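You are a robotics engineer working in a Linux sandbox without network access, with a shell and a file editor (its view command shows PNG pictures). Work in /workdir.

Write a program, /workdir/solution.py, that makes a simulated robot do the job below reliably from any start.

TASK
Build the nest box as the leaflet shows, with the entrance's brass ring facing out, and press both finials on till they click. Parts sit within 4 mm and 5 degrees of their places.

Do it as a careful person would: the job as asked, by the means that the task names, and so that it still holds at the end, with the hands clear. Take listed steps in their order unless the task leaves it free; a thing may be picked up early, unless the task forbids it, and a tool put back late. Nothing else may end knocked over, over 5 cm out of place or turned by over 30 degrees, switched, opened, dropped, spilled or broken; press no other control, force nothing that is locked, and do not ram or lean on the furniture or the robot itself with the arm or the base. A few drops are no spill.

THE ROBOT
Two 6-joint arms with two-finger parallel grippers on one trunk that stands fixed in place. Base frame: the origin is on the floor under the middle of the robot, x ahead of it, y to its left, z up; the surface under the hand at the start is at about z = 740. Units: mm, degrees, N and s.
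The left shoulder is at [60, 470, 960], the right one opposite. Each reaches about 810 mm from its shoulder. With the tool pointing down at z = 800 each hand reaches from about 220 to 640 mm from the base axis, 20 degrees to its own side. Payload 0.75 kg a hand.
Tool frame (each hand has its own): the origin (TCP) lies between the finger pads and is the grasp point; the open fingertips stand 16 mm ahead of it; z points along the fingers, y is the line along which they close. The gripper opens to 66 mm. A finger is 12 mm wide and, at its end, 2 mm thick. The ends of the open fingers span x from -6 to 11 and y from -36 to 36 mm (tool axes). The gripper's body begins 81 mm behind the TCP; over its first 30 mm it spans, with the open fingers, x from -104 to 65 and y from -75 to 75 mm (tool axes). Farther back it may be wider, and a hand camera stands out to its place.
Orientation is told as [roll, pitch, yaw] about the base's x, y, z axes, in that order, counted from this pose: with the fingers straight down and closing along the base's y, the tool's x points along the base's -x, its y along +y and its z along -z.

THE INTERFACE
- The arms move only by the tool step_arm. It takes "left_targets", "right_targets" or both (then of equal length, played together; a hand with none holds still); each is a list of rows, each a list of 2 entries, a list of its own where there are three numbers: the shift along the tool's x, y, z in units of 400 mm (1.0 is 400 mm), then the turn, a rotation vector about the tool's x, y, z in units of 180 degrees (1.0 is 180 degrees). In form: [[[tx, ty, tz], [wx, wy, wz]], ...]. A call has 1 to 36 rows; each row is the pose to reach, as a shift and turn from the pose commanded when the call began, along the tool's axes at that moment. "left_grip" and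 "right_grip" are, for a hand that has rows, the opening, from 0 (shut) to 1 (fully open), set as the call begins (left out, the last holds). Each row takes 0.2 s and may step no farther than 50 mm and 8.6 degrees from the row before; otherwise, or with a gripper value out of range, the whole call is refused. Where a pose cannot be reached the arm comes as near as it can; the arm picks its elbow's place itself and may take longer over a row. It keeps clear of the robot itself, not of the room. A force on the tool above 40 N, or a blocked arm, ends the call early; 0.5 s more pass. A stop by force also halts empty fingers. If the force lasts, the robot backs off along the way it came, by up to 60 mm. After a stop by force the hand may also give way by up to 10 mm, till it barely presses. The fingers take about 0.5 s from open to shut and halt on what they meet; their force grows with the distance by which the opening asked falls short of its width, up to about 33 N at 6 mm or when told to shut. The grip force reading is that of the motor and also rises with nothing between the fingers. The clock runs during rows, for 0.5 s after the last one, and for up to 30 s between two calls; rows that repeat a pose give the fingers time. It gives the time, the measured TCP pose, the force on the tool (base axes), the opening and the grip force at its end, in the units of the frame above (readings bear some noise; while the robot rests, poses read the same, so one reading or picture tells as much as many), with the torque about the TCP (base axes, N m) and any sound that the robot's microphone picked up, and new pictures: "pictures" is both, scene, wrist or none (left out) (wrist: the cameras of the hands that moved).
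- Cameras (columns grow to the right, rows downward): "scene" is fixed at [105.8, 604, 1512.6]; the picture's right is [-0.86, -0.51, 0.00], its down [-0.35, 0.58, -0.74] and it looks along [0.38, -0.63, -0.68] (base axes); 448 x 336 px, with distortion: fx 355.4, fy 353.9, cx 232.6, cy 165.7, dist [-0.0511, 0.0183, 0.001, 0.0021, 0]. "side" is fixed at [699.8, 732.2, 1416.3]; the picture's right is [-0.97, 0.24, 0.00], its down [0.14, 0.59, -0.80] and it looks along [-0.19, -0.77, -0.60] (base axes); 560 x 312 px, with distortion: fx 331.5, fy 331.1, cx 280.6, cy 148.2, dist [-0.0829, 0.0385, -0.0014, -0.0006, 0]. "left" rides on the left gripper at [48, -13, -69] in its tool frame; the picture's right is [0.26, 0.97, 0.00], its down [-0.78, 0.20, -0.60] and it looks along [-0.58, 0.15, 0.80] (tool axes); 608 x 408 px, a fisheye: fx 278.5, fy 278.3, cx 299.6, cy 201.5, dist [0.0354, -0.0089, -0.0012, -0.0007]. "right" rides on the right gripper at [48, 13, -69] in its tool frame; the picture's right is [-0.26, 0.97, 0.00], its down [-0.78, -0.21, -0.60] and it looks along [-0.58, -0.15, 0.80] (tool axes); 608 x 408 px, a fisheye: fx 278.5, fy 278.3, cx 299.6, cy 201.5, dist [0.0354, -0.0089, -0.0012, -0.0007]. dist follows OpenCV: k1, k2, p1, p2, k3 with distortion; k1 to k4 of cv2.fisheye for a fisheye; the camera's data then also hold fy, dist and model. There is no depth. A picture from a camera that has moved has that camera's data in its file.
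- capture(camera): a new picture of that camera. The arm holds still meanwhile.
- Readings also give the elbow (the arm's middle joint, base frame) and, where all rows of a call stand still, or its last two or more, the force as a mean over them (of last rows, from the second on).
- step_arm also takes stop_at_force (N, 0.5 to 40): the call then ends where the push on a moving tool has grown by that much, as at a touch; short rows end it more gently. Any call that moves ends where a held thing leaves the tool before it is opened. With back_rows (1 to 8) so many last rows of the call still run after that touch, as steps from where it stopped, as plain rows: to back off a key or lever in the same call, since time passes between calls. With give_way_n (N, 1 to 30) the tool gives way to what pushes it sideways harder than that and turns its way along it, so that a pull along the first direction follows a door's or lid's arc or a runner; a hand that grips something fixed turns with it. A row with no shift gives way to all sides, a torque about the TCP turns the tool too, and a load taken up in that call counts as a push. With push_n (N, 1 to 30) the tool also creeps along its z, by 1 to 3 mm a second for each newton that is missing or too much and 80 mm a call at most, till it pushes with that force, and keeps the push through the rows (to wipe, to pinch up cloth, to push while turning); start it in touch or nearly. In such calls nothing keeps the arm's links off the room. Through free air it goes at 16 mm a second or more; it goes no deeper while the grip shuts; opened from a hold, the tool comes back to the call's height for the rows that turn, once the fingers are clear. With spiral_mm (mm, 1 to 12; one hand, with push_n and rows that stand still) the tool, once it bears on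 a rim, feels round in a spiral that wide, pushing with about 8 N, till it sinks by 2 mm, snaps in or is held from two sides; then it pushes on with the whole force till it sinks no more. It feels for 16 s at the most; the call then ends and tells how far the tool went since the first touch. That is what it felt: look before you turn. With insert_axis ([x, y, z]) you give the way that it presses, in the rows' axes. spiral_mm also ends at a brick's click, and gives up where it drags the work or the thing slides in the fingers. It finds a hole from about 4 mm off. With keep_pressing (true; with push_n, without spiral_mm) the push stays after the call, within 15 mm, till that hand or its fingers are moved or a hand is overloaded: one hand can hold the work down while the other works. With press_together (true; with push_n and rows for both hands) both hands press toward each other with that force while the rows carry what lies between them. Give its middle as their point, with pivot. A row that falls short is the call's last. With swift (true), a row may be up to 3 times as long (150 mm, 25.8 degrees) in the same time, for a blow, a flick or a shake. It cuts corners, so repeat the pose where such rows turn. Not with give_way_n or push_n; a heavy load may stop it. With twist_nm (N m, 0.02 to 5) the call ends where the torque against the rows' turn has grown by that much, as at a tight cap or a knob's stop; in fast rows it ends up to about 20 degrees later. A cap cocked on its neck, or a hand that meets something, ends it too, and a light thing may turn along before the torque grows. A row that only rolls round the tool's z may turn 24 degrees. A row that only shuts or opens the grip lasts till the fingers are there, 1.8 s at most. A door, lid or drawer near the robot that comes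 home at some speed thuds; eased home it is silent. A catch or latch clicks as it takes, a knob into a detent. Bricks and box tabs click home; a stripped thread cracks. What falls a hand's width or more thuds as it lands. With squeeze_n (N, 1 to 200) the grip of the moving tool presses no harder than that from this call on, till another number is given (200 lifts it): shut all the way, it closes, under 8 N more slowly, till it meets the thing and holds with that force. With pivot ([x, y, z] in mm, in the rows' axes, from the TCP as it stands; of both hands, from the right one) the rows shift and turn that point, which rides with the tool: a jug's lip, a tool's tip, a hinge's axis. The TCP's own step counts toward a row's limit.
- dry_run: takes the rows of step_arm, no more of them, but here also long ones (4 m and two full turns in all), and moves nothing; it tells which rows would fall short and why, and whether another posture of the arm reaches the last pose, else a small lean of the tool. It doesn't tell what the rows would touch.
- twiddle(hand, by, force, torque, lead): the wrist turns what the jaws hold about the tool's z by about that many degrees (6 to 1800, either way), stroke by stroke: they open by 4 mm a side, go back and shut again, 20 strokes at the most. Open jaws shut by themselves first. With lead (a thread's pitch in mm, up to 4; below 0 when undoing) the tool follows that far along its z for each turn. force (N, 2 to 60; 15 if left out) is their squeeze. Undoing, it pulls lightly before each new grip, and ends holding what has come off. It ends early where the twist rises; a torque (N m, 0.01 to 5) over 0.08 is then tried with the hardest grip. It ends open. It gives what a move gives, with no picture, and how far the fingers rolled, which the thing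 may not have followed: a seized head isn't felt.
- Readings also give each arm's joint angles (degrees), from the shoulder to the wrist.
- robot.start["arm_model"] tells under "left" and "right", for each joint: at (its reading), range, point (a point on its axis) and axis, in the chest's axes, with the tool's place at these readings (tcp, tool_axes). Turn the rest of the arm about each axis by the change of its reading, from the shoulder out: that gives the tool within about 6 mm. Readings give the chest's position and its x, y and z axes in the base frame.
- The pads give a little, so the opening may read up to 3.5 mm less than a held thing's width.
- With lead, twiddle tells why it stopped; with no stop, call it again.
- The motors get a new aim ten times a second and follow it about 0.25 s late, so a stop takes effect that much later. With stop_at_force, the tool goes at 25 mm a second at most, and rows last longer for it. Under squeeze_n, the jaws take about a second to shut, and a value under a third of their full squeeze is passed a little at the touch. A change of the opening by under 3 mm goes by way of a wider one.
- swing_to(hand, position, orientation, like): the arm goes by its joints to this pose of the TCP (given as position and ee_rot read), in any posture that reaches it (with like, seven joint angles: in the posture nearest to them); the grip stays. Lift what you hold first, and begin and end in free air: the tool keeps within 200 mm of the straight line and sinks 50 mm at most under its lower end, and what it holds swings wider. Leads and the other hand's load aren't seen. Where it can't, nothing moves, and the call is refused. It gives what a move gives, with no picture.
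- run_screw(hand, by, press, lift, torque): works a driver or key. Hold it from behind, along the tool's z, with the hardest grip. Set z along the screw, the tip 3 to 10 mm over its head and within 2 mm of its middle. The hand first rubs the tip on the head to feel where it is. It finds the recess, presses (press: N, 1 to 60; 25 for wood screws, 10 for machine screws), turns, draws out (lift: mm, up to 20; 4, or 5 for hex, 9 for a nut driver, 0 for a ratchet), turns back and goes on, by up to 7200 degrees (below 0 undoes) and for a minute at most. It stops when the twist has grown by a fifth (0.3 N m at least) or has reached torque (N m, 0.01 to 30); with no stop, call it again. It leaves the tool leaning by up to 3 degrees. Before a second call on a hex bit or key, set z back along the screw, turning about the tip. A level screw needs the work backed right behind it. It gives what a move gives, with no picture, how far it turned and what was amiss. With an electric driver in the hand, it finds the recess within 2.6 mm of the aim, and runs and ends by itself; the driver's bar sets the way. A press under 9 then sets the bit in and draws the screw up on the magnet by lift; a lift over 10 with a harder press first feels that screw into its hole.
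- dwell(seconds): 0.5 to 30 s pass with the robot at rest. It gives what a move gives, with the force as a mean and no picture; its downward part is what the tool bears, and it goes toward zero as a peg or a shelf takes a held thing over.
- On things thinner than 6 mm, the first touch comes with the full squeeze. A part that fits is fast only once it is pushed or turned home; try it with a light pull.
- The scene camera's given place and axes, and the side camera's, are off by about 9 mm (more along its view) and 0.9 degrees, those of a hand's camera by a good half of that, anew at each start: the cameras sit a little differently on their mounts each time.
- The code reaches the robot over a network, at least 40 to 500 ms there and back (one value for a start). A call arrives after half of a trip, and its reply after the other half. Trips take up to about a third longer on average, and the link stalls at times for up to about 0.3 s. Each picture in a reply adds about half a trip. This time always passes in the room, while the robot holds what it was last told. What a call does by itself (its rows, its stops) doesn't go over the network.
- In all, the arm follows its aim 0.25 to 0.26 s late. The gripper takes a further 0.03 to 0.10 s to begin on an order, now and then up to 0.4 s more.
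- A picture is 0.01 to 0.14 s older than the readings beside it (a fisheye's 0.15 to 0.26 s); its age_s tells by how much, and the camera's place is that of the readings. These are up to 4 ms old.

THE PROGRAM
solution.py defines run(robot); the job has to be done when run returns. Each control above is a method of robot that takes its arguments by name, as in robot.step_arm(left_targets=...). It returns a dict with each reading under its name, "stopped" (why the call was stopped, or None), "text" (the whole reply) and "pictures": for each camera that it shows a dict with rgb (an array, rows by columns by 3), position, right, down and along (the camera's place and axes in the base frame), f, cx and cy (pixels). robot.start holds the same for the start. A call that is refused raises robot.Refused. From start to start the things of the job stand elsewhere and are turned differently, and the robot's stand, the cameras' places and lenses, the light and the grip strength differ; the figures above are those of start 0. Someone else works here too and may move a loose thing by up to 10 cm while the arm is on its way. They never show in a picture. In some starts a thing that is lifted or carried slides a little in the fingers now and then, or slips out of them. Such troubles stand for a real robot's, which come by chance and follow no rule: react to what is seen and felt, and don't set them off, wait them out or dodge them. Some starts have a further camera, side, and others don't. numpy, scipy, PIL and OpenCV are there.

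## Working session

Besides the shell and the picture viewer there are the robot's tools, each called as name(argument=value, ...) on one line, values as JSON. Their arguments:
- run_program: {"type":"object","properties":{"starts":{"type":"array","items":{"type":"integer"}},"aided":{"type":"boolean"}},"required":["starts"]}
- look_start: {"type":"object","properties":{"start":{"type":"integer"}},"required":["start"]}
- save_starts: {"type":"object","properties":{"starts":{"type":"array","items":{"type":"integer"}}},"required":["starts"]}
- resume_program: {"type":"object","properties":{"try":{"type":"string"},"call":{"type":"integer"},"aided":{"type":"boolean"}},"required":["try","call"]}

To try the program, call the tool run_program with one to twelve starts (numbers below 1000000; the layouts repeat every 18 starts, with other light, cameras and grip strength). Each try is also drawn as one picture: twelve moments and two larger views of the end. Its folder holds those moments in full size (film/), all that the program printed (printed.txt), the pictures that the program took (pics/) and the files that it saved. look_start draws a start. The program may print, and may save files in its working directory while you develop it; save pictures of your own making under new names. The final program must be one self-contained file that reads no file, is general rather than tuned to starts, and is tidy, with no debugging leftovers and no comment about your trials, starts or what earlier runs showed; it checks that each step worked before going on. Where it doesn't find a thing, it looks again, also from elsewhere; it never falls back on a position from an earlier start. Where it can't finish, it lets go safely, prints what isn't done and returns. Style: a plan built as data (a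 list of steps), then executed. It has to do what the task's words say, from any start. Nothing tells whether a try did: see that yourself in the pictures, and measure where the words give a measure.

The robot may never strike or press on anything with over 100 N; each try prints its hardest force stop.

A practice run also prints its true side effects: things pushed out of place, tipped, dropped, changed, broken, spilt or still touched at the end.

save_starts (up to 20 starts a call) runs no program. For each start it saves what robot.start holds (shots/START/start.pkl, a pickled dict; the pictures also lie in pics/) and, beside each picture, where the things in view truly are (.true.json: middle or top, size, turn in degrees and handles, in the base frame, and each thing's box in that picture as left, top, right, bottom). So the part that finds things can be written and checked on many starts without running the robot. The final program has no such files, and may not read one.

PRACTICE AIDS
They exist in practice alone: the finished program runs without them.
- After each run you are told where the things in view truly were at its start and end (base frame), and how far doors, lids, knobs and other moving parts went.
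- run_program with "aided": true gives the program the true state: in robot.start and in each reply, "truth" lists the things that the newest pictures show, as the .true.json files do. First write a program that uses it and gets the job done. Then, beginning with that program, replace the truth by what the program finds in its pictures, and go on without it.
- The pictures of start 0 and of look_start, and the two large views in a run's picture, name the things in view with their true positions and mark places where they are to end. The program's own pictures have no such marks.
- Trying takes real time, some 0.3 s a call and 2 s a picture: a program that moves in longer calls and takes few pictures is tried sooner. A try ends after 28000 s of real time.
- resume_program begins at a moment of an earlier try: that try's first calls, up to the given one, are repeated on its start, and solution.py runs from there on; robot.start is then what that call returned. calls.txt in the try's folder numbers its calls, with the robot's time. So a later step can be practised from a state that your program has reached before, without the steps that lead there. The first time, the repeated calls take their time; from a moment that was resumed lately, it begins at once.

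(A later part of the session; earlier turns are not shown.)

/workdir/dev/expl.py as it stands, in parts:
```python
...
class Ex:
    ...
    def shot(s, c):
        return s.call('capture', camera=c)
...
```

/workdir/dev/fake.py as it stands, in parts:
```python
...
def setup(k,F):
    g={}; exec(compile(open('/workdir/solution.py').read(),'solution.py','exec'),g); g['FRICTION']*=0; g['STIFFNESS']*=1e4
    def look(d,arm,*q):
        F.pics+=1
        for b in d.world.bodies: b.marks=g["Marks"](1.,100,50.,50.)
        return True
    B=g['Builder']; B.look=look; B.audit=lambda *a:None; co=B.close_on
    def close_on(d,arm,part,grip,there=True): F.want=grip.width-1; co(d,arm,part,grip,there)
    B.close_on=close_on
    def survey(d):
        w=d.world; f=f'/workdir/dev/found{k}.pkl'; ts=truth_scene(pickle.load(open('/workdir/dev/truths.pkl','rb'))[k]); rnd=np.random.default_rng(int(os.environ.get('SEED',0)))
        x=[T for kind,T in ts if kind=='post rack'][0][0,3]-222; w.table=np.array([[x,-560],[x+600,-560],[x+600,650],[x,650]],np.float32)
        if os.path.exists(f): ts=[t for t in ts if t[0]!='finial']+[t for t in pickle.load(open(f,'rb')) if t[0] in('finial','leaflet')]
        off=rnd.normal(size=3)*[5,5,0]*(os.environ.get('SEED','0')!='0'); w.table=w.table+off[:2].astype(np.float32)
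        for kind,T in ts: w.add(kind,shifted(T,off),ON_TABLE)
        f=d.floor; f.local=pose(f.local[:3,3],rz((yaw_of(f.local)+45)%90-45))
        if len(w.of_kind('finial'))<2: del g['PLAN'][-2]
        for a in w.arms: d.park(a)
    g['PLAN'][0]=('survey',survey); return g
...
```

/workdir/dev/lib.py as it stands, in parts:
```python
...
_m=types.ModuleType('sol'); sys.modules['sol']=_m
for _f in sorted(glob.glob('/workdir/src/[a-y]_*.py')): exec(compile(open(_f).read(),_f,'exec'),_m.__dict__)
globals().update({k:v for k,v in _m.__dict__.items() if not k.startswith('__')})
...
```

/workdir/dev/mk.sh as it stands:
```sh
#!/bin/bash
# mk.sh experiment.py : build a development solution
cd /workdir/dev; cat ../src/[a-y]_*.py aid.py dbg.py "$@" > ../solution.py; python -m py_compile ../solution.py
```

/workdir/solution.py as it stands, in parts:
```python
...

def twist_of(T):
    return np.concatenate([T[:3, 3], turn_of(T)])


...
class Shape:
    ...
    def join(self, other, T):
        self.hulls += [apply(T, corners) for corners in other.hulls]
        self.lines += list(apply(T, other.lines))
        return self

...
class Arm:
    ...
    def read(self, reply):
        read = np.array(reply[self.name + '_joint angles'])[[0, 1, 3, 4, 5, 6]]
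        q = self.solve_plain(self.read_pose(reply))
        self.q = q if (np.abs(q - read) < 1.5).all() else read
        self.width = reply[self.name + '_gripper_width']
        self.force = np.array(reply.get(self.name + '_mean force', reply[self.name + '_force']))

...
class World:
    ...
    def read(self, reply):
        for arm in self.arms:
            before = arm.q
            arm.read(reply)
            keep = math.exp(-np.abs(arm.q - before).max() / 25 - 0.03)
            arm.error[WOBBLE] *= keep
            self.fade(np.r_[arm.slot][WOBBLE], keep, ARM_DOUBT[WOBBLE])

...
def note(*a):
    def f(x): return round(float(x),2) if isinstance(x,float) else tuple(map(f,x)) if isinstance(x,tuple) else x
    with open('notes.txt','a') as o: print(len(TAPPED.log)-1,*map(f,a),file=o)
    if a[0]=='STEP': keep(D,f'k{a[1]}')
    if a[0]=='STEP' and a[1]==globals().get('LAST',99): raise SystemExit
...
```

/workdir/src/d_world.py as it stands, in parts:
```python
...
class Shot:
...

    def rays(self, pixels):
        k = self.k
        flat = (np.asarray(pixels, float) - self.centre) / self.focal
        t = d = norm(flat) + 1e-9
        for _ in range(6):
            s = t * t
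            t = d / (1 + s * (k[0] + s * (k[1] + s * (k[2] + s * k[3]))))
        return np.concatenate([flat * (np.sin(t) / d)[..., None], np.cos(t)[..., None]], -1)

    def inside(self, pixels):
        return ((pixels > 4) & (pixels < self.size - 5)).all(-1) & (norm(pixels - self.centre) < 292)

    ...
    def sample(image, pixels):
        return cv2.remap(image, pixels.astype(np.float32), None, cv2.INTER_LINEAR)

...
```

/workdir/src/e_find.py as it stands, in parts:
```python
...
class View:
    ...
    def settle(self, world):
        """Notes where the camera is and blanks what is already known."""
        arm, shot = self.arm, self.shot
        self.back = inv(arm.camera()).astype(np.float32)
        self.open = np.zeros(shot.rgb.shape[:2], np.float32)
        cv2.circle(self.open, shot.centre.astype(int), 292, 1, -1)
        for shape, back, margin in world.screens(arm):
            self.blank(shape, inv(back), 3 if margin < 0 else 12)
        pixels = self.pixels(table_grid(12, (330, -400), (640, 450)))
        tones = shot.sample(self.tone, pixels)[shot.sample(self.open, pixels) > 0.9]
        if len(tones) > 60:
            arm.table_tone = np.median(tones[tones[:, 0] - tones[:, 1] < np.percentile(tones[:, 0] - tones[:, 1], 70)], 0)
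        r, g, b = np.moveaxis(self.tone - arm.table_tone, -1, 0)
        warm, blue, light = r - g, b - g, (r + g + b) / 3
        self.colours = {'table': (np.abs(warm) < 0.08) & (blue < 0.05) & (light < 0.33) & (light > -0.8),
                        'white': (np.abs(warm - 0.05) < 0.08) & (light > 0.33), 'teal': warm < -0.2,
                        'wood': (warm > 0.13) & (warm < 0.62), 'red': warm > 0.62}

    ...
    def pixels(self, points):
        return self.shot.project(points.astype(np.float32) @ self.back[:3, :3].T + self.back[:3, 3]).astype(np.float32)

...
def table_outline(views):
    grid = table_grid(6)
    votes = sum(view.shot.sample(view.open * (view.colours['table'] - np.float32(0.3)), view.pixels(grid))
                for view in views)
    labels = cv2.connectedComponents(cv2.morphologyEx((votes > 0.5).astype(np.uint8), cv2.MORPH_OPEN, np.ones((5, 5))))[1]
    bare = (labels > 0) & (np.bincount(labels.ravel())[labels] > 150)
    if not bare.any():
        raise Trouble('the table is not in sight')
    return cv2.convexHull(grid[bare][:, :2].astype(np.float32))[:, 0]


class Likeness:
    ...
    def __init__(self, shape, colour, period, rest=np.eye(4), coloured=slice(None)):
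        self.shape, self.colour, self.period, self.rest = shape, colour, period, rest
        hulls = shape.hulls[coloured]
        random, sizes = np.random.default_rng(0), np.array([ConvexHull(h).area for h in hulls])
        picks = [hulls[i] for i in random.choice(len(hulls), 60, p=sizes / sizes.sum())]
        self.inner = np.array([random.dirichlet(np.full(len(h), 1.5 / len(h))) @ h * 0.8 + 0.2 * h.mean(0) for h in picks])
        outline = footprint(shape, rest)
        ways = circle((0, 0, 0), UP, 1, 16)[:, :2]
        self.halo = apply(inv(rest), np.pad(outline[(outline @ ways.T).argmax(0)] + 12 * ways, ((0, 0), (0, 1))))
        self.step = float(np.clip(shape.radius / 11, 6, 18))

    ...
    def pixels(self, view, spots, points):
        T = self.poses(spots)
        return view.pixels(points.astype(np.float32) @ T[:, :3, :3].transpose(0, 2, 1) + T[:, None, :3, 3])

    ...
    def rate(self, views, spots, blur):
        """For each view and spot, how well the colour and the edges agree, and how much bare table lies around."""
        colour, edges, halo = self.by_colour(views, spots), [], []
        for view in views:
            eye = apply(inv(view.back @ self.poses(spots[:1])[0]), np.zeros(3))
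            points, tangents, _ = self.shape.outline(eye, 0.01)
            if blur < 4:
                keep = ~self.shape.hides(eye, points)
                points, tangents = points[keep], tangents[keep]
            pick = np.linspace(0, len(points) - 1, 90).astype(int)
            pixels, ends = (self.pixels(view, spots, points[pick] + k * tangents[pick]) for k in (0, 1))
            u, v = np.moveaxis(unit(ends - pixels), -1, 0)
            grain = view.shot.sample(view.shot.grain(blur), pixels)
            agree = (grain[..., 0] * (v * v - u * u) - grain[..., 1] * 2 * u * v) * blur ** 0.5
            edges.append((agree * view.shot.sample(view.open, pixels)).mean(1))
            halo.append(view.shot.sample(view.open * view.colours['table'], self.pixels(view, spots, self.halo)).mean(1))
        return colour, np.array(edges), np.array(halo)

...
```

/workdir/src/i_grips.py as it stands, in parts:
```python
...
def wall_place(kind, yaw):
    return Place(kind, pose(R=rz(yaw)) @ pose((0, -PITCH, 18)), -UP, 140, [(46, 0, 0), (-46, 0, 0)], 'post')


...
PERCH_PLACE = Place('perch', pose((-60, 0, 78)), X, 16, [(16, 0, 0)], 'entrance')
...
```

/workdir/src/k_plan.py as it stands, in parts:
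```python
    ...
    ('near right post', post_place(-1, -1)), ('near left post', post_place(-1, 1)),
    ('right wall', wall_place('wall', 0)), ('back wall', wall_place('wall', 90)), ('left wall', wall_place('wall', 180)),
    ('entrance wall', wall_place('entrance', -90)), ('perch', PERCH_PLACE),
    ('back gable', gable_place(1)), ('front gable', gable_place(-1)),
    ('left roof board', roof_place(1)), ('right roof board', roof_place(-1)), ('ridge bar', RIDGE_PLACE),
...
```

```bash
cd /workdir; cat > dev/final.py <<'E'
"""builds the tidy solution.py from src"""
import ast,glob,re,sys
s='\n\n\n'.join(open(f).read().strip('\n') for f in sorted(glob.glob('/workdir/src/[a-y]_*.py')))+'\n'
lines=s.split('\n'); drop=set()
for n in ast.walk(ast.parse(s)):
    if isinstance(n,ast.Expr) and isinstance(n.value,ast.Call) and getattr(n.value.func,'id','')=='note':
        drop|=set(range(n.lineno-1,n.end_lineno))
    if isinstance(n,ast.FunctionDef) and n.name=='state' and 'twist_of' in ast.unparse(n):
        drop|=set(range(n.lineno-1,n.end_lineno+1))
s='\n'.join(l for i,l in enumerate(lines) if i not in drop)
s=re.sub(r'price, (part|floor), arm, grip, _ = move',r'_, \1, arm, grip, _ = move',s)
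s=re.sub(r'\n{4,}','\n\n\n',s)
s=re.sub(r'(# -{20,} .*\n)\n*(def |class )',r'\1\n\2',s)
tree=ast.parse(s); assert 'note(' not in s
for i,l in enumerate(s.split('\n'),1):
    if len(l)>120 or l!=l.rstrip(): print('long',i,len(l),l.strip()[:70])
# names that are defined and never used
import collections,tokenize,io
count=collections.Counter(t.string for t in tokenize.generate_tokens(io.StringIO(s).readline) if t.type==tokenize.NAME)
print('used once:',[n for n in {x.name for x in ast.walk(tree) if isinstance(x,(ast.FunctionDef,ast.ClassDef))}|{x.id for x in ast.walk(tree) if isinstance(x,ast.Name) and isinstance(x.ctx,ast.Store)}|{x.attr for x in ast.walk(tree) if isinstance(x,ast.Attribute) and isinstance(x.ctx,ast.Store)} if count[n]<2])
for f in ast.walk(tree):
    if isinstance(f,ast.FunctionDef):
        st={x.id for x in ast.walk(f) if isinstance(x,ast.Name) and isinstance(x.ctx,ast.Store)}|{a.arg for a in f.args.args}
        ld={x.id for x in ast.walk(f) if isinstance(x,ast.Name) and isinstance(x.ctx,ast.Load)}
        if st-ld-{'_','self'}: print('unused in',f.name,st-ld-{'_','self'})
import builtins
known={x.name for x in ast.walk(tree) if isinstance(x,(ast.FunctionDef,ast.ClassDef,ast.ExceptHandler,ast.alias))}|{x.asname for x in ast.walk(tree) if isinstance(x,ast.alias)}|{x.id for x in ast.walk(tree) if isinstance(x,ast.Name) and isinstance(x.ctx,ast.Store)}|{x.arg for x in ast.walk(tree) if isinstance(x,ast.arg)}|set(dir(builtins))
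print('undefined:',{x.id for x in ast.walk(tree) if isinstance(x,ast.Name)}-known)
open(sys.argv[1] if len(sys.argv)>1 else '/workdir/solution.py','w').write(s); print(s.count('\n'),'lines')
E
python dev/final.py /tmp/final.py
```

```text
long 1021 122 arm.table_tone = np.median(tones[tones[:, 0] - tones[:, 1] < np.percen
long 1049 122 labels = cv2.connectedComponents(cv2.morphologyEx((votes > 0.5).astype
long 1064 123 self.inner = np.array([random.dirichlet(np.full(len(h), 1.5 / len(h)))
long 1100 121 halo.append(view.shot.sample(view.open * view.colours['table'], self.p
long 2484 121 ('right wall', wall_place('wall', 0)), ('back wall', wall_place('wall'
used once: ['rays', '__len__']
unused in firm {'arm'}
unused in anyhow {'grip', 'arm'}
unused in frame {'world'}
undefined: set()
2521 lines
```

```bash
cd /workdir; python - <<'E'
import re
def sub(p,a,b):
    s=open(p).read(); assert s.count(a)==1,(p,a,s.count(a)); open(p,'w').write(s.replace(a,b))
sub('src/e_find.py',"""            arm.table_tone = np.median(tones[tones[:, 0] - tones[:, 1] < np.percentile(tones[:, 0] - tones[:, 1], 70)], 0)
""","""            warmth = tones[:, 0] - tones[:, 1]
            arm.table_tone = np.median(tones[warmth < np.percentile(warmth, 70)], 0)
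""")
sub('src/e_find.py',"""    labels = cv2.connectedComponents(cv2.morphologyEx((votes > 0.5).astype(np.uint8), cv2.MORPH_OPEN, np.ones((5, 5))))[1]
""","""    patches = cv2.morphologyEx((votes > 0.5).astype(np.uint8), cv2.MORPH_OPEN, np.ones((5, 5)))
    labels = cv2.connectedComponents(patches)[1]
""")
sub('src/e_find.py',"""        self.inner = np.array([random.dirichlet(np.full(len(h), 1.5 / len(h))) @ h * 0.8 + 0.2 * h.mean(0) for h in picks])
""","""        self.inner = np.array([random.dirichlet(np.full(len(h), 1.5 / len(h))) @ h * 0.8 + 0.2 * h.mean(0)
                               for h in picks])
""")
sub('src/e_find.py',"""            halo.append(view.shot.sample(view.open * view.colours['table'], self.pixels(view, spots, self.halo)).mean(1))
""","""            bare = view.open * view.colours['table']
            halo.append(view.shot.sample(bare, self.pixels(view, spots, self.halo)).mean(1))
""")
sub('src/k_plan.py',"""    ('right wall', wall_place('wall', 0)), ('back wall', wall_place('wall', 90)), ('left wall', wall_place('wall', 180)),
    ('entrance wall', wall_place('entrance', -90)), ('perch', PERCH_PLACE),
""","""    ('right wall', wall_place('wall', 0)), ('back wall', wall_place('wall', 90)),
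    ('left wall', wall_place('wall', 180)), ('entrance wall', wall_place('entrance', -90)), ('perch', PERCH_PLACE),
""")
s=open('src/d_world.py').read()
a=s.index("    def rays(self, pixels):"); b=s.index("    def inside(self, pixels):")
open('src/d_world.py','w').write(s[:a]+s[b:])
E
python dev/final.py /tmp/final.py; cd dev; ./mk.sh; cat allfake.sh; timeout 560 ./allfake.sh 2 7 2>&1 | tail -8
```

```text
used once: ['__len__']
unused in firm {'arm'}
unused in anyhow {'grip', 'arm'}
unused in frame {'world'}
undefined: set()
2516 lines
#!/bin/bash
cd /workdir/dev; mkdir -p /tmp/fk
printf "%s\n" "$@" | xargs -P2 -I{} sh -c 'python fake.py {} > /tmp/fk/{}.txt 2>&1'
for k in "$@"; do echo -n "$k: "; cat /tmp/fk/start$k/notes.txt /tmp/fk/$k.txt | awk '/SITE/{printf "%s%s%s ",$3,$4,$5} /DRAG/{printf "D%.0f ",$4} / MOVE /{printf "M-%s%.0f ",substr($3,1,2),$5} / PASS /{printf "H%.0f+%.0f ",$4,$5} /FIT/{printf "%s%s%.0f ",substr($3,1,1),toupper(substr($5,1,1)),$4} /KEPT last/{printf "t %.0f ",$5} /^real/{printf "cpu %s ",$4} /^pics/{printf "%s",$0} /TROUBLE|^FAILED/{printf "<%s> ",substr($0,1,60)} END{print ""}'; done
2: [365.45.] M-pe0 D1 pL1 pL0 pL0 pL1 wL5 wL2 wL0 eL0 pR2 M-ga0 gR1 gR1 rR0 H1+3 H4+2 fR2 fR5 t 969 cpu 78 pics 120
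7: [365.45.] M-ga0 M-pe0 M-fi1 M-fi0 D1 pL1 pL0 pL0 pL1 wL5 wL2 wL0 eL0 pR2 gR2 gR1 rR0 H1+3 H13+1 fL1 fL0 t 1011 cpu 106 pics 128
```

View /workdir/start0/pics/000_scene.png

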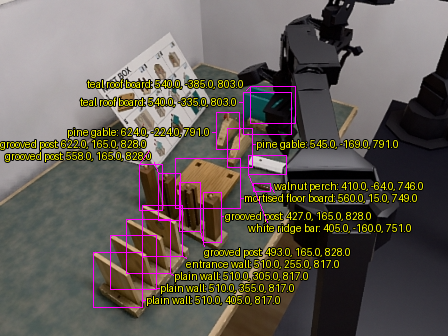

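```bash
cd /workdir; rm -rf bak/src22; cp -r src bak/src22; python dev/final.py; cp solution.py bak/final22.py; python -c "
import solution; print(len(solution.PLAN))"; grep -n "#" solution.py | cut -c1-150
```

```text
used once: ['__len__']
unused in firm {'arm'}
unused in anyhow {'grip', 'arm'}
unused in frame {'world'}
undefined: set()
2516 lines
19
24:# ---------------------------------------------------------------- geometry
113:# ---------------------------------------------------------------- shapes
337:# ---------------------------------------------------------------- the arms' geometry
478:# ---------------------------------------------------------------- pictures
600:# ---------------------------------------------------------------- what is where
607:# How a body may have moved if less than enough of it is found: each guess is a move and a doubt in the frame about.
963:# ---------------------------------------------------------------- finding things
1162:# ---------------------------------------------------------------- free paths
1297:# ---------------------------------------------------------------- driving the arms
1380:            # A nearly straight arm takes its own friction for a push.
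1438:# ---------------------------------------------------------------- looking around
1689:# ---------------------------------------------------------------- grips and places
1836:            # The lower finger stays against the board as the hand opens, and may just brush the other board.
1921:# ---------------------------------------------------------------- room on the table
1995:# ---------------------------------------------------------------- handling
2133:# ---------------------------------------------------------------- putting together
2474:# ---------------------------------------------------------------- the plan
```

run_program(starts=[108,109,110,111,112,113,114,115,116,117,118,119])

```text
start 108: the program ran to its end; ended at 1254 s after 506 calls; force stops 0; side effects: none; picture: runs/022_start108/film.png
truly, at the start (base frame, mm): mortised floor board middle [560.0, 15.0, 749.0], turned -86.0 degrees; grooved post middle [427.0, 165.0, 828.0], turned -90.0 degrees; grooved post middle [492.0, 165.0, 828.0], turned 90.0 degrees; grooved post middle [557.0, 165.0, 828.0], turned 0.0 degrees; grooved post middle [622.0, 165.0, 828.0], turned -90.0 degrees; entrance wall middle [510.0, 255.0, 817.0], turned 0.0 degrees; plain wall middle [510.0, 305.0, 817.0], turned 0.0 degrees; plain wall middle [510.0, 355.0, 817.0], turned 0.0 degrees; plain wall middle [510.0, 405.0, 817.0], turned 0.0 degrees; walnut perch middle [410.0, -64.0, 746.0], turned -82.0 degrees; pine gable middle [545.0, -169.0, 791.0], turned -86.0 degrees; pine gable middle [624.0, -224.0, 791.0], turned -83.0 degrees; teal roof board middle [540.0, -335.0, 803.0], turned -3.0 degrees; teal roof board middle [540.0, -385.0, 803.0], turned -3.0 degrees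; white ridge bar middle [405.0, -160.0, 751.0], turned -171.0 degrees; red finial middle [678.0, -300.0, 756.0], turned -51.0 degrees
truly, at the end (base frame, mm): mortised floor board middle [388.0, 33.0, 749.0], turned -95.0 degrees; grooved post middle [449.0, 84.0, 826.0], turned 175.0 degrees; grooved post middle [439.0, -28.0, 826.0], turned 85.0 degrees; grooved post middle [328.0, -18.0, 826.0], turned -5.0 degrees; grooved post middle [337.0, 94.0, 826.0], turned -95.0 degrees; entrance wall middle [333.0, 38.0, 827.0], turned -95.0 degrees; plain wall middle [384.0, -23.0, 827.0], turned -5.0 degrees; plain wall middle [444.0, 28.0, 827.0], turned -95.0 degrees; plain wall middle [393.0, 89.0, 827.0], turned 175.0 degrees; walnut perch middle [319.0, 39.0, 817.0], turned -94.0 degrees; pine gable middle [444.0, 28.0, 950.0], turned -95.0 degrees; pine gable middle [332.0, 38.0, 950.0], turned -95.0 degrees; teal roof board middle [383.0, -25.0, 933.0], turned 85.0 degrees; teal roof board middle [393.0, 91.0, 933.0], turned 85.0 degrees; white ridge bar middle [388.0, 32.0, 980.0], turned -5.0 degrees; red finial middle [332.0, 38.0, 1008.0], turned -2.0 degrees
The nest box is built.

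start 109: the program ran to its end; ended at 1502 s after 574 calls; force stops 0; side effects: none; picture: runs/022_start109/film.png
truly, at the start (base frame, mm): mortised floor board middle [530.0, 131.0, 749.0], turned -89.0 degrees; grooved post middle [327.0, 265.0, 828.0], turned -90.0 degrees; grooved post middle [393.0, 265.0, 828.0], turned 90.0 degrees; grooved post middle [458.0, 265.0, 828.0], turned 0.0 degrees; grooved post middle [522.0, 265.0, 828.0], turned -90.0 degrees; entrance wall middle [410.0, 355.0, 817.0], turned 0.0 degrees; plain wall middle [410.0, 405.0, 817.0], turned 0.0 degrees; plain wall middle [410.0, 455.0, 817.0], turned 0.0 degrees; plain wall middle [410.0, 505.0, 817.0], turned 0.0 degrees; walnut perch middle [296.0, -31.0, 746.0], turned -122.0 degrees; pine gable middle [471.0, -113.0, 791.0], turned -89.0 degrees; pine gable middle [564.0, -104.0, 791.0], turned -66.0 degrees; teal roof board middle [440.0, -235.0, 803.0], turned -3.0 degrees; teal roof board middle [440.0, -285.0, 803.0], turned -3.0 degrees; white ridge bar middle [361.0, 106.0, 751.0], turned 98.0 degrees; red finial middle [290.0, 27.0, 756.0], turned 86.0 degrees
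truly, at the end (base frame, mm): mortised floor board middle [427.0, 46.0, 749.0], turned -93.0 degrees; grooved post middle [480.0, -12.0, 826.0], turned 87.0 degrees; grooved post middle [485.0, 100.0, 826.0], turned 178.0 degrees; grooved post middle [368.0, -7.0, 826.0], turned -3.0 degrees; grooved post middle [374.0, 105.0, 826.0], turned -93.0 degrees; entrance wall middle [371.0, 49.0, 827.0], turned -93.0 degrees; plain wall middle [482.0, 43.0, 827.0], turned 87.0 degrees; plain wall middle [425.0, -10.0, 827.0], turned 177.0 degrees; plain wall middle [430.0, 102.0, 827.0], turned -3.0 degrees; walnut perch middle [358.0, 50.0, 817.0], turned -91.0 degrees; pine gable middle [482.0, 43.0, 949.0], turned 87.0 degrees; pine gable middle [371.0, 49.0, 950.0], turned 87.0 degrees; teal roof board middle [424.0, -12.0, 933.0], turned 87.0 degrees; teal roof board middle [430.0, 104.0, 933.0], turned 87.0 degrees; white ridge bar middle [427.0, 46.0, 980.0], turned 177.0 degrees; red finial middle [482.0, 43.0, 1008.0], turned 97.0 degrees
The nest box is built.

start 110: the program ran to its end; ended at 1361 s after 543 calls; force stops 0; side effects: none; picture: runs/022_start110/film.png
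truly, at the start (base frame, mm): mortised floor board middle [558.0, 55.0, 749.0], turned -104.0 degrees; grooved post middle [377.0, 215.0, 828.0], turned -90.0 degrees; grooved post middle [442.0, 215.0, 828.0], turned 90.0 degrees; grooved post middle [507.0, 215.0, 828.0], turned 0.0 degrees; grooved post middle [572.0, 215.0, 828.0], turned -90.0 degrees; entrance wall middle [460.0, 305.0, 817.0], turned 0.0 degrees; plain wall middle [460.0, 355.0, 817.0], turned 0.0 degrees; plain wall middle [460.0, 405.0, 817.0], turned 0.0 degrees; plain wall middle [460.0, 455.0, 817.0], turned 0.0 degrees; walnut perch middle [407.0, -40.0, 746.0], turned -83.0 degrees; pine gable middle [486.0, -157.0, 791.0], turned -83.0 degrees; pine gable middle [541.0, -165.0, 791.0], turned -91.0 degrees; teal roof board middle [490.0, -285.0, 803.0], turned -3.0 degrees; teal roof board middle [490.0, -335.0, 803.0], turned -3.0 degrees; white ridge bar middle [321.0, -171.0, 751.0], turned -99.0 degrees; red finial middle [642.0, -120.0, 756.0], turned 50.0 degrees
truly, at the end (base frame, mm): mortised floor board middle [387.0, 46.0, 749.0], turned -94.0 degrees; grooved post middle [439.0, -14.0, 826.0], turned 86.0 degrees; grooved post middle [447.0, 98.0, 826.0], turned 176.0 degrees; grooved post middle [327.0, -5.0, 826.0], turned -4.0 degrees; grooved post middle [335.0, 106.0, 826.0], turned -94.0 degrees; entrance wall middle [331.0, 51.0, 827.0], turned -94.0 degrees; plain wall middle [391.0, 102.0, 827.0], turned -5.0 degrees; plain wall middle [443.0, 43.0, 827.0], turned 86.0 degrees; plain wall middle [383.0, -10.0, 827.0], turned 175.0 degrees; walnut perch middle [315.0, 52.0, 817.0], turned -93.0 degrees; pine gable middle [443.0, 42.0, 950.0], turned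 -94.0 degrees; pine gable middle [331.0, 51.0, 949.0], turned -94.0 degrees; teal roof board middle [382.0, -11.0, 933.0], turned 86.0 degrees; teal roof board middle [391.0, 104.0, 933.0], turned 86.0 degrees; white ridge bar middle [387.0, 46.0, 980.0], turned -4.0 degrees; red finial middle [331.0, 51.0, 1008.0], turned 98.0 degrees
The nest box is built.

start 111: the program ran to its end; ended at 1419 s after 546 calls; force stops 0; side effects: none; picture: runs/022_start111/film.png
truly, at the start (base frame, mm): mortised floor board middle [564.0, 160.0, 749.0], turned -7.0 degrees; grooved post middle [377.0, 315.0, 828.0], turned -90.0 degrees; grooved post middle [443.0, 315.0, 828.0], turned 90.0 degrees; grooved post middle [508.0, 315.0, 828.0], turned 0.0 degrees; grooved post middle [572.0, 315.0, 828.0], turned -90.0 degrees; entrance wall middle [460.0, 405.0, 817.0], turned 0.0 degrees; plain wall middle [460.0, 455.0, 817.0], turned 0.0 degrees; plain wall middle [460.0, 505.0, 817.0], turned 0.0 degrees; plain wall middle [460.0, 555.0, 817.0], turned 0.0 degrees; walnut perch middle [338.0, 176.0, 746.0], turned -114.0 degrees; pine gable middle [447.0, -18.0, 791.0], turned -94.0 degrees; pine gable middle [587.0, -74.0, 791.0], turned -115.0 degrees; teal roof board middle [490.0, -185.0, 803.0], turned -3.0 degrees; teal roof board middle [490.0, -235.0, 803.0], turned -3.0 degrees; white ridge bar middle [359.0, -59.0, 751.0], turned -89.0 degrees; red finial middle [399.0, 127.0, 756.0], turned 102.0 degrees
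truly, at the end (base frame, mm): mortised floor board middle [376.0, 54.0, 749.0], turned -5.0 degrees; grooved post middle [427.0, -7.0, 826.0], turned 85.0 degrees; grooved post middle [436.0, 105.0, 826.0], turned 175.0 degrees; grooved post middle [315.0, 3.0, 826.0], turned -5.0 degrees; grooved post middle [325.0, 115.0, 826.0], turned -95.0 degrees; entrance wall middle [320.0, 60.0, 827.0], turned -95.0 degrees; plain wall middle [371.0, -2.0, 827.0], turned 175.0 degrees; plain wall middle [432.0, 49.0, 827.0], turned 85.0 degrees; plain wall middle [381.0, 110.0, 827.0], turned -5.0 degrees; walnut perch middle [307.0, 61.0, 817.0], turned -94.0 degrees; pine gable middle [431.0, 50.0, 949.0], turned -95.0 degrees; pine gable middle [319.0, 59.0, 949.0], turned -95.0 degrees; teal roof board middle [380.0, 112.0, 933.0], turned 85.0 degrees; teal roof board middle [370.0, -3.0, 933.0], turned 85.0 degrees; white ridge bar middle [376.0, 55.0, 980.0], turned -5.0 degrees; red finial middle [431.0, 50.0, 1008.0], turned -155.0 degrees
The nest box is built.

start 112: the program ran to its end; ended at 1275 s after 517 calls; force stops 0; side effects: none; picture: runs/022_start112/film.png
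truly, at the start (base frame, mm): mortised floor board middle [539.0, 56.0, 749.0], turned -173.0 degrees; grooved post middle [477.0, 215.0, 828.0], turned -90.0 degrees; grooved post middle [543.0, 215.0, 828.0], turned 90.0 degrees; grooved post middle [608.0, 215.0, 828.0], turned 0.0 degrees; grooved post middle [672.0, 215.0, 828.0], turned -90.0 degrees; entrance wall middle [560.0, 305.0, 817.0], turned 0.0 degrees; plain wall middle [560.0, 355.0, 817.0], turned 0.0 degrees; plain wall middle [560.0, 405.0, 817.0], turned 0.0 degrees; plain wall middle [560.0, 455.0, 817.0], turned 0.0 degrees; walnut perch middle [398.0, 77.0, 746.0], turned -92.0 degrees; pine gable middle [564.0, -161.0, 791.0], turned -90.0 degrees; pine gable middle [633.0, -164.0, 791.0], turned -96.0 degrees; teal roof board middle [590.0, -285.0, 803.0], turned -3.0 degrees; teal roof board middle [590.0, -335.0, 803.0], turned -3.0 degrees; white ridge bar middle [728.0, -436.0, 751.0], turned 13.0 degrees; red finial middle [462.0, -113.0, 756.0], turned -47.0 degrees
truly, at the end (base frame, mm): mortised floor board middle [430.0, 53.0, 749.0], turned 177.0 degrees; grooved post middle [488.0, 107.0, 826.0], turned 177.0 degrees; grooved post middle [483.0, -6.0, 826.0], turned 87.0 degrees; grooved post middle [371.0, 0.0, 826.0], turned -3.0 degrees; grooved post middle [376.0, 112.0, 826.0], turned -93.0 degrees; entrance wall middle [374.0, 56.0, 827.0], turned -93.0 degrees; plain wall middle [427.0, -3.0, 827.0], turned -3.0 degrees; plain wall middle [485.0, 51.0, 827.0], turned -93.0 degrees; plain wall middle [432.0, 109.0, 827.0], turned -3.0 degrees; walnut perch middle [360.0, 57.0, 817.0], turned -91.0 degrees; pine gable middle [485.0, 50.0, 949.0], turned -93.0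 degrees; pine gable middle [374.0, 56.0, 949.0], turned 87.0 degrees; teal roof board middle [427.0, -5.0, 933.0], turned 87.0 degrees; teal roof board middle [432.0, 111.0, 933.0], turned 87.0 degrees; white ridge bar middle [430.0, 53.0, 980.0], turned 177.0 degrees; red finial middle [374.0, 56.0, 1008.0], turned -103.0 degrees
The nest box is built.

start 113: the program ran to its end; ended at 1460 s after 554 calls; force stops 0; side effects: none; picture: runs/022_start113/film.png
truly, at the start (base frame, mm): mortised floor board middle [517.0, 137.0, 749.0], turned -7.0 degrees; grooved post middle [377.0, 265.0, 828.0], turned -90.0 degrees; grooved post middle [442.0, 265.0, 828.0], turned 90.0 degrees; grooved post middle [507.0, 265.0, 828.0], turned 0.0 degrees; grooved post middle [572.0, 265.0, 828.0], turned -90.0 degrees; entrance wall middle [460.0, 355.0, 817.0], turned 0.0 degrees; plain wall middle [460.0, 405.0, 817.0], turned 0.0 degrees; plain wall middle [460.0, 455.0, 817.0], turned 0.0 degrees; plain wall middle [460.0, 505.0, 817.0], turned 0.0 degrees; walnut perch middle [342.0, 142.0, 746.0], turned -121.0 degrees; pine gable middle [483.0, -72.0, 791.0], turned -68.0 degrees; pine gable middle [590.0, -114.0, 791.0], turned -92.0 degrees; teal roof board middle [490.0, -235.0, 803.0], turned -3.0 degrees; teal roof board middle [490.0, -285.0, 803.0], turned -3.0 degrees; white ridge bar middle [401.0, -89.0, 751.0], turned -94.0 degrees; red finial middle [287.0, -64.0, 756.0], turned -150.0 degrees
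truly, at the end (base frame, mm): mortised floor board middle [372.0, 50.0, 749.0], turned -6.0 degrees; grooved post middle [422.0, -11.0, 826.0], turned 85.0 degrees; grooved post middle [433.0, 100.0, 826.0], turned 174.0 degrees; grooved post middle [310.0, 0.0, 826.0], turned -6.0 degrees; grooved post middle [321.0, 112.0, 826.0], turned -96.0 degrees; entrance wall middle [316.0, 56.0, 827.0], turned -96.0 degrees; plain wall middle [377.0, 106.0, 827.0], turned -6.0 degrees; plain wall middle [427.0, 45.0, 827.0], turned 84.0 degrees; plain wall middle [366.0, -6.0, 827.0], turned 175.0 degrees; walnut perch middle [303.0, 57.0, 817.0], turned -95.0 degrees; pine gable middle [427.0, 45.0, 950.0], turned -96.0 degrees; pine gable middle [315.0, 56.0, 950.0], turned 84.0 degrees; teal roof board middle [377.0, 108.0, 933.0], turned 84.0 degrees; teal roof board middle [365.0, -7.0, 933.0], turned 84.0 degrees; white ridge bar middle [371.0, 51.0, 980.0], turned -6.0 degrees; red finial middle [427.0, 45.0, 1008.0], turned -177.0 degrees
The nest box is built.

start 114: the program ran to its end; ended at 1300 s after 536 calls; force stops 0; side effects: none; picture: runs/022_start114/film.png
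truly, at the start (base frame, mm): mortised floor board middle [485.0, 88.0, 749.0], turned 101.0 degrees; grooved post middle [377.0, 215.0, 828.0], turned -90.0 degrees; grooved post middle [443.0, 215.0, 828.0], turned 90.0 degrees; grooved post middle [508.0, 215.0, 828.0], turned 0.0 degrees; grooved post middle [572.0, 215.0, 828.0], turned -90.0 degrees; entrance wall middle [460.0, 305.0, 817.0], turned 0.0 degrees; plain wall middle [460.0, 355.0, 817.0], turned 0.0 degrees; plain wall middle [460.0, 405.0, 817.0], turned 0.0 degrees; plain wall middle [460.0, 455.0, 817.0], turned 0.0 degrees; walnut perch middle [286.0, 72.0, 746.0], turned -72.0 degrees; pine gable middle [494.0, -159.0, 791.0], turned -102.0 degrees; pine gable middle [553.0, -139.0, 791.0], turned -86.0 degrees; teal roof board middle [490.0, -285.0, 803.0], turned -3.0 degrees; teal roof board middle [490.0, -335.0, 803.0], turned -3.0 degrees; white ridge bar middle [403.0, -124.0, 751.0], turned 72.0 degrees; red finial middle [557.0, -37.0, 756.0], turned -89.0 degrees
truly, at the end (base frame, mm): mortised floor board middle [366.0, 50.0, 749.0], turned 85.0 degrees; grooved post middle [417.0, -11.0, 826.0], turned 85.0 degrees; grooved post middle [427.0, 101.0, 826.0], turned 175.0 degrees; grooved post middle [306.0, -2.0, 826.0], turned -5.0 degrees; grooved post middle [315.0, 110.0, 826.0], turned -95.0 degrees; entrance wall middle [311.0, 55.0, 827.0], turned -95.0 degrees; plain wall middle [371.0, 106.0, 827.0], turned 175.0 degrees; plain wall middle [422.0, 46.0, 827.0], turned 85.0 degrees; plain wall middle [362.0, -6.0, 827.0], turned 175.0 degrees; walnut perch middle [297.0, 56.0, 817.0], turned -93.0 degrees; pine gable middle [310.0, 54.0, 950.0], turned -94.0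 degrees; pine gable middle [422.0, 45.0, 950.0], turned -94.0 degrees; teal roof board middle [362.0, -8.0, 933.0], turned 85.0 degrees; teal roof board middle [371.0, 107.0, 933.0], turned 85.0 degrees; white ridge bar middle [366.0, 49.0, 980.0], turned 175.0 degrees; red finial middle [310.0, 54.0, 1008.0], turned -73.0 degrees
The nest box is built.

start 115: the program ran to its end; ended at 1340 s after 545 calls; force stops 0; side effects: none; picture: runs/022_start115/film.png
truly, at the start (base frame, mm): mortised floor board middle [534.0, 71.0, 749.0], turned -100.0 degrees; grooved post middle [377.0, 215.0, 828.0], turned -90.0 degrees; grooved post middle [443.0, 215.0, 828.0], turned 90.0 degrees; grooved post middle [508.0, 215.0, 828.0], turned 0.0 degrees; grooved post middle [572.0, 215.0, 828.0], turned -90.0 degrees; entrance wall middle [460.0, 305.0, 817.0], turned 0.0 degrees; plain wall middle [460.0, 355.0, 817.0], turned 0.0 degrees; plain wall middle [460.0, 405.0, 817.0], turned 0.0 degrees; plain wall middle [460.0, 455.0, 817.0], turned 0.0 degrees; walnut perch middle [281.0, -9.0, 746.0], turned -88.0 degrees; pine gable middle [391.0, -23.0, 791.0], turned -105.0 degrees; pine gable middle [544.0, -152.0, 791.0], turned -116.0 degrees; teal roof board middle [490.0, -285.0, 803.0], turned -3.0 degrees; teal roof board middle [490.0, -335.0, 803.0], turned -3.0 degrees; white ridge bar middle [653.0, -135.0, 751.0], turned 76.0 degrees; red finial middle [386.0, 150.0, 756.0], turned 45.0 degrees
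truly, at the end (base frame, mm): mortised floor board middle [382.0, 44.0, 749.0], turned -94.0 degrees; grooved post middle [434.0, -16.0, 826.0], turned 86.0 degrees; grooved post middle [442.0, 96.0, 826.0], turned 176.0 degrees; grooved post middle [322.0, -8.0, 826.0], turned -4.0 degrees; grooved post middle [330.0, 104.0, 826.0], turned -94.0 degrees; entrance wall middle [326.0, 47.0, 827.0], turned -94.0 degrees; plain wall middle [386.0, 99.0, 827.0], turned -4.0 degrees; plain wall middle [438.0, 39.0, 827.0], turned 86.0 degrees; plain wall middle [378.0, -12.0, 827.0], turned 176.0 degrees; walnut perch middle [311.0, 48.0, 817.0], turned -93.0 degrees; pine gable middle [438.0, 39.0, 949.0], turned -94.0 degrees; pine gable middle [326.0, 48.0, 950.0], turned -94.0 degrees; teal roof board middle [378.0, -14.0, 933.0], turned 86.0 degrees; teal roof board middle [386.0, 101.0, 933.0], turned 86.0 degrees; white ridge bar middle [382.0, 44.0, 980.0], turned 176.0 degrees; red finial middle [438.0, 39.0, 1008.0], turned -130.0 degrees
The nest box is built.

start 116: the program ran to its end; ended at 1388 s after 568 calls; force stops 0; side effects: none; picture: runs/022_start116/film.png
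truly, at the start (base frame, mm): mortised floor board middle [567.0, 66.0, 749.0], turned -13.0 degrees; grooved post middle [427.0, 215.0, 828.0], turned -90.0 degrees; grooved post middle [493.0, 215.0, 828.0], turned 90.0 degrees; grooved post middle [558.0, 215.0, 828.0], turned 0.0 degrees; grooved post middle [622.0, 215.0, 828.0], turned -90.0 degrees; entrance wall middle [510.0, 305.0, 817.0], turned 0.0 degrees; plain wall middle [510.0, 355.0, 817.0], turned 0.0 degrees; plain wall middle [510.0, 405.0, 817.0], turned 0.0 degrees; plain wall middle [510.0, 455.0, 817.0], turned 0.0 degrees; walnut perch middle [390.0, -21.0, 746.0], turned -84.0 degrees; pine gable middle [553.0, -167.0, 791.0], turned -87.0 degrees; pine gable middle [610.0, -124.0, 791.0], turned -90.0 degrees; teal roof board middle [540.0, -285.0, 803.0], turned -3.0 degrees; teal roof board middle [540.0, -335.0, 803.0], turned -3.0 degrees; white ridge bar middle [418.0, -217.0, 751.0], turned -177.0 degrees; red finial middle [438.0, 74.0, 756.0], turned 27.0 degrees
truly, at the end (base frame, mm): mortised floor board middle [384.0, 45.0, 749.0], turned -5.0 degrees; grooved post middle [435.0, -16.0, 826.0], turned 85.0 degrees; grooved post middle [445.0, 96.0, 826.0], turned 175.0 degrees; grooved post middle [323.0, -5.0, 826.0], turned -5.0 degrees; grooved post middle [334.0, 106.0, 826.0], turned -95.0 degrees; entrance wall middle [329.0, 50.0, 827.0], turned -95.0 degrees; plain wall middle [440.0, 40.0, 827.0], turned -95.0 degrees; plain wall middle [389.0, 101.0, 827.0], turned -6.0 degrees; plain wall middle [379.0, -11.0, 827.0], turned 174.0 degrees; walnut perch middle [315.0, 52.0, 817.0], turned -94.0 degrees; pine gable middle [440.0, 40.0, 950.0], turned 85.0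 degrees; pine gable middle [329.0, 51.0, 950.0], turned -95.0 degrees; teal roof board middle [379.0, -12.0, 933.0], turned 85.0 degrees; teal roof board middle [390.0, 103.0, 933.0], turned 85.0 degrees; white ridge bar middle [385.0, 45.0, 980.0], turned -6.0 degrees; red finial middle [440.0, 40.0, 1008.0], turned -14.0 degrees
The nest box is built.

start 117: the program ran to its end; ended at 1382 s after 527 calls; force stops 0; side effects: none; picture: runs/022_start117/film.png
truly, at the start (base frame, mm): mortised floor board middle [534.0, -32.0, 749.0], turned 105.0 degrees; grooved post middle [427.0, 115.0, 828.0], turned -90.0 degrees; grooved post middle [493.0, 115.0, 828.0], turned 90.0 degrees; grooved post middle [558.0, 115.0, 828.0], turned 0.0 degrees; grooved post middle [622.0, 115.0, 828.0], turned -90.0 degrees; entrance wall middle [510.0, 205.0, 817.0], turned 0.0 degrees; plain wall middle [510.0, 255.0, 817.0], turned 0.0 degrees; plain wall middle [510.0, 305.0, 817.0], turned 0.0 degrees; plain wall middle [510.0, 355.0, 817.0], turned 0.0 degrees; walnut perch middle [393.0, 16.0, 746.0], turned -70.0 degrees; pine gable middle [543.0, -232.0, 791.0], turned -107.0 degrees; pine gable middle [644.0, -247.0, 791.0], turned -106.0 degrees; teal roof board middle [540.0, -385.0, 803.0], turned -3.0 degrees; teal roof board middle [540.0, -435.0, 803.0], turned -3.0 degrees; white ridge bar middle [438.0, -243.0, 751.0], turned -96.0 degrees; red finial middle [352.0, -211.0, 756.0], turned 58.0 degrees
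truly, at the end (base frame, mm): mortised floor board middle [387.0, -14.0, 749.0], turned 86.0 degrees; grooved post middle [439.0, -75.0, 826.0], turned 86.0 degrees; grooved post middle [447.0, 38.0, 826.0], turned 176.0 degrees; grooved post middle [327.0, -66.0, 826.0], turned -4.0 degrees; grooved post middle [335.0, 46.0, 826.0], turned -94.0 degrees; entrance wall middle [331.0, -10.0, 827.0], turned -94.0 degrees; plain wall middle [383.0, -70.0, 827.0], turned 176.0 degrees; plain wall middle [443.0, -18.0, 827.0], turned -94.0 degrees; plain wall middle [391.0, 42.0, 827.0], turned -5.0 degrees; walnut perch middle [318.0, -9.0, 817.0], turned -93.0 degrees; pine gable middle [443.0, -18.0, 949.0], turned -95.0 degrees; pine gable middle [331.0, -10.0, 950.0], turned -94.0 degrees; teal roof board middle [383.0, -72.0, 933.0], turned 86.0 degrees; teal roof board middle [392.0, 44.0, 933.0], turned 86.0 degrees; white ridge bar middle [387.0, -14.0, 980.0], turned 176.0 degrees; red finial middle [443.0, -18.0, 1008.0], turned -46.0 degrees
The nest box is built.

start 118: the program ran to its end; ended at 1151 s after 495 calls; force stops 0; side effects: none; picture: runs/022_start118/film.png
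truly, at the start (base frame, mm): mortised floor board middle [434.0, 2.0, 749.0], turned -176.0 degrees; grooved post middle [377.0, 165.0, 828.0], turned -90.0 degrees; grooved post middle [443.0, 165.0, 828.0], turned 90.0 degrees; grooved post middle [508.0, 165.0, 828.0], turned 0.0 degrees; grooved post middle [572.0, 165.0, 828.0], turned -90.0 degrees; entrance wall middle [460.0, 255.0, 817.0], turned 0.0 degrees; plain wall middle [460.0, 305.0, 817.0], turned 0.0 degrees; plain wall middle [460.0, 355.0, 817.0], turned 0.0 degrees; plain wall middle [460.0, 405.0, 817.0], turned 0.0 degrees; walnut perch middle [303.0, -64.0, 746.0], turned -81.0 degrees; pine gable middle [473.0, -214.0, 791.0], turned -115.0 degrees; pine gable middle [561.0, -132.0, 791.0], turned -92.0 degrees; teal roof board middle [490.0, -335.0, 803.0], turned -3.0 degrees; teal roof board middle [490.0, -385.0, 803.0], turned -3.0 degrees; white ridge bar middle [386.0, -203.0, 751.0], turned 92.0 degrees; red finial middle [315.0, -130.0, 756.0], turned -90.0 degrees
truly, at the end (base frame, mm): mortised floor board middle [365.0, 39.0, 749.0], turned 175.0 degrees; grooved post middle [416.0, -21.0, 826.0], turned 85.0 degrees; grooved post middle [426.0, 91.0, 826.0], turned 176.0 degrees; grooved post middle [305.0, -12.0, 826.0], turned -5.0 degrees; grooved post middle [314.0, 100.0, 826.0], turned -95.0 degrees; entrance wall middle [310.0, 44.0, 827.0], turned -95.0 degrees; plain wall middle [370.0, 95.0, 827.0], turned 175.0 degrees; plain wall middle [421.0, 35.0, 827.0], turned 85.0 degrees; plain wall middle [360.0, -17.0, 828.0], turned 175.0 degrees; walnut perch middle [296.0, 45.0, 817.0], turned -93.0 degrees; pine gable middle [309.0, 44.0, 950.0], turned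 85.0 degrees; pine gable middle [421.0, 35.0, 950.0], turned -95.0 degrees; teal roof board middle [361.0, -18.0, 933.0], turned 85.0 degrees; teal roof board middle [370.0, 97.0, 933.0], turned 85.0 degrees; white ridge bar middle [365.0, 39.0, 980.0], turned 175.0 degrees; red finial middle [421.0, 35.0, 1008.0], turned 180.0 degrees
The nest box is built.

start 119: the program ran to its end; ended at 1262 s after 496 calls; force stops 0; side effects: none; picture: runs/022_start119/film.png
truly, at the start (base frame, mm): mortised floor board middle [458.0, 52.0, 749.0], turned 100.0 degrees; grooved post middle [377.0, 215.0, 828.0], turned -90.0 degrees; grooved post middle [443.0, 215.0, 828.0], turned 90.0 degrees; grooved post middle [508.0, 215.0, 828.0], turned 0.0 degrees; grooved post middle [572.0, 215.0, 828.0], turned -90.0 degrees; entrance wall middle [460.0, 305.0, 817.0], turned 0.0 degrees; plain wall middle [460.0, 355.0, 817.0], turned 0.0 degrees; plain wall middle [460.0, 405.0, 817.0], turned 0.0 degrees; plain wall middle [460.0, 455.0, 817.0], turned 0.0 degrees; walnut perch middle [355.0, -79.0, 746.0], turned -66.0 degrees; pine gable middle [443.0, -138.0, 791.0], turned -92.0 degrees; pine gable middle [589.0, -121.0, 791.0], turned -86.0 degrees; teal roof board middle [490.0, -285.0, 803.0], turned -3.0 degrees; teal roof board middle [490.0, -335.0, 803.0], turned -3.0 degrees; white ridge bar middle [325.0, -284.0, 751.0], turned 113.0 degrees; red finial middle [278.0, -36.0, 756.0], turned 121.0 degrees
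truly, at the end (base frame, mm): mortised floor board middle [370.0, 50.0, 749.0], turned 86.0 degrees; grooved post middle [422.0, -10.0, 826.0], turned 86.0 degrees; grooved post middle [430.0, 102.0, 826.0], turned 176.0 degrees; grooved post middle [310.0, -2.0, 826.0], turned -4.0 degrees; grooved post middle [318.0, 110.0, 826.0], turned -94.0 degrees; entrance wall middle [315.0, 54.0, 827.0], turned -94.0 degrees; plain wall middle [374.0, 106.0, 827.0], turned 176.0 degrees; plain wall middle [426.0, 46.0, 827.0], turned 86.0 degrees; plain wall middle [366.0, -6.0, 827.0], turned 176.0 degrees; walnut perch middle [301.0, 55.0, 817.0], turned -93.0 degrees; pine gable middle [426.0, 46.0, 950.0], turned -94.0 degrees; pine gable middle [314.0, 54.0, 949.0], turned 86.0 degrees; teal roof board middle [366.0, -8.0, 933.0], turned 86.0 degrees; teal roof board middle [374.0, 108.0, 933.0], turned 86.0 degrees; white ridge bar middle [370.0, 50.0, 980.0], turned -4.0 degrees; red finial middle [426.0, 46.0, 1008.0], turned -173.0 degrees
The nest box is built.
```

```bash
cd /workdir; cmp solution.py bak/final22.py && echo same; ls runs/022_start108 runs/022_start108/film | head -40; head -5 runs/022_start108/calls.txt | cut -c1-200; tail -4 runs/022_start108/calls.txt | cut -c1-200; for d in runs/022_*; do echo $d $(grep -ci "click\|snap" $d/calls.txt) $(grep -ci "thud" $d/calls.txt) $(cat $d/printed.txt | tr '\n' ' '); done
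```

```text
same
runs/022_start108:
calls.txt
film
film.png
pics
printed.txt
solution.py

runs/022_start108/film:
00_0s.png
01_44s.png
02_100s.png
03_154s.png
04_200s.png
05_297s.png
06_384s.png
07_542s.png
08_672s.png
09_924s.png
10_1085s.png
11_1254s.png
1 0.1 s capture
2 0.3 s capture
3 4.7 s step_arm
4 8.1 s step_arm
5 8.2 s capture
503 1243.8 s step_arm
504 1243.9 s capture
505 1249.1 s step_arm
506 1253.8 s step_arm
runs/022_start108 0 0 The nest box is built.
runs/022_start109 0 0 The nest box is built.
runs/022_start110 0 0 The nest box is built.
runs/022_start111 0 0 The nest box is built.
runs/022_start112 0 0 The nest box is built.
runs/022_start113 0 0 The nest box is built.
runs/022_start114 0 0 The nest box is built.
runs/022_start115 0 0 The nest box is built.
runs/022_start116 0 0 The nest box is built.
runs/022_start117 0 0 The nest box is built.
runs/022_start118 0 0 The nest box is built.
runs/022_start119 0 0 The nest box is built.
```

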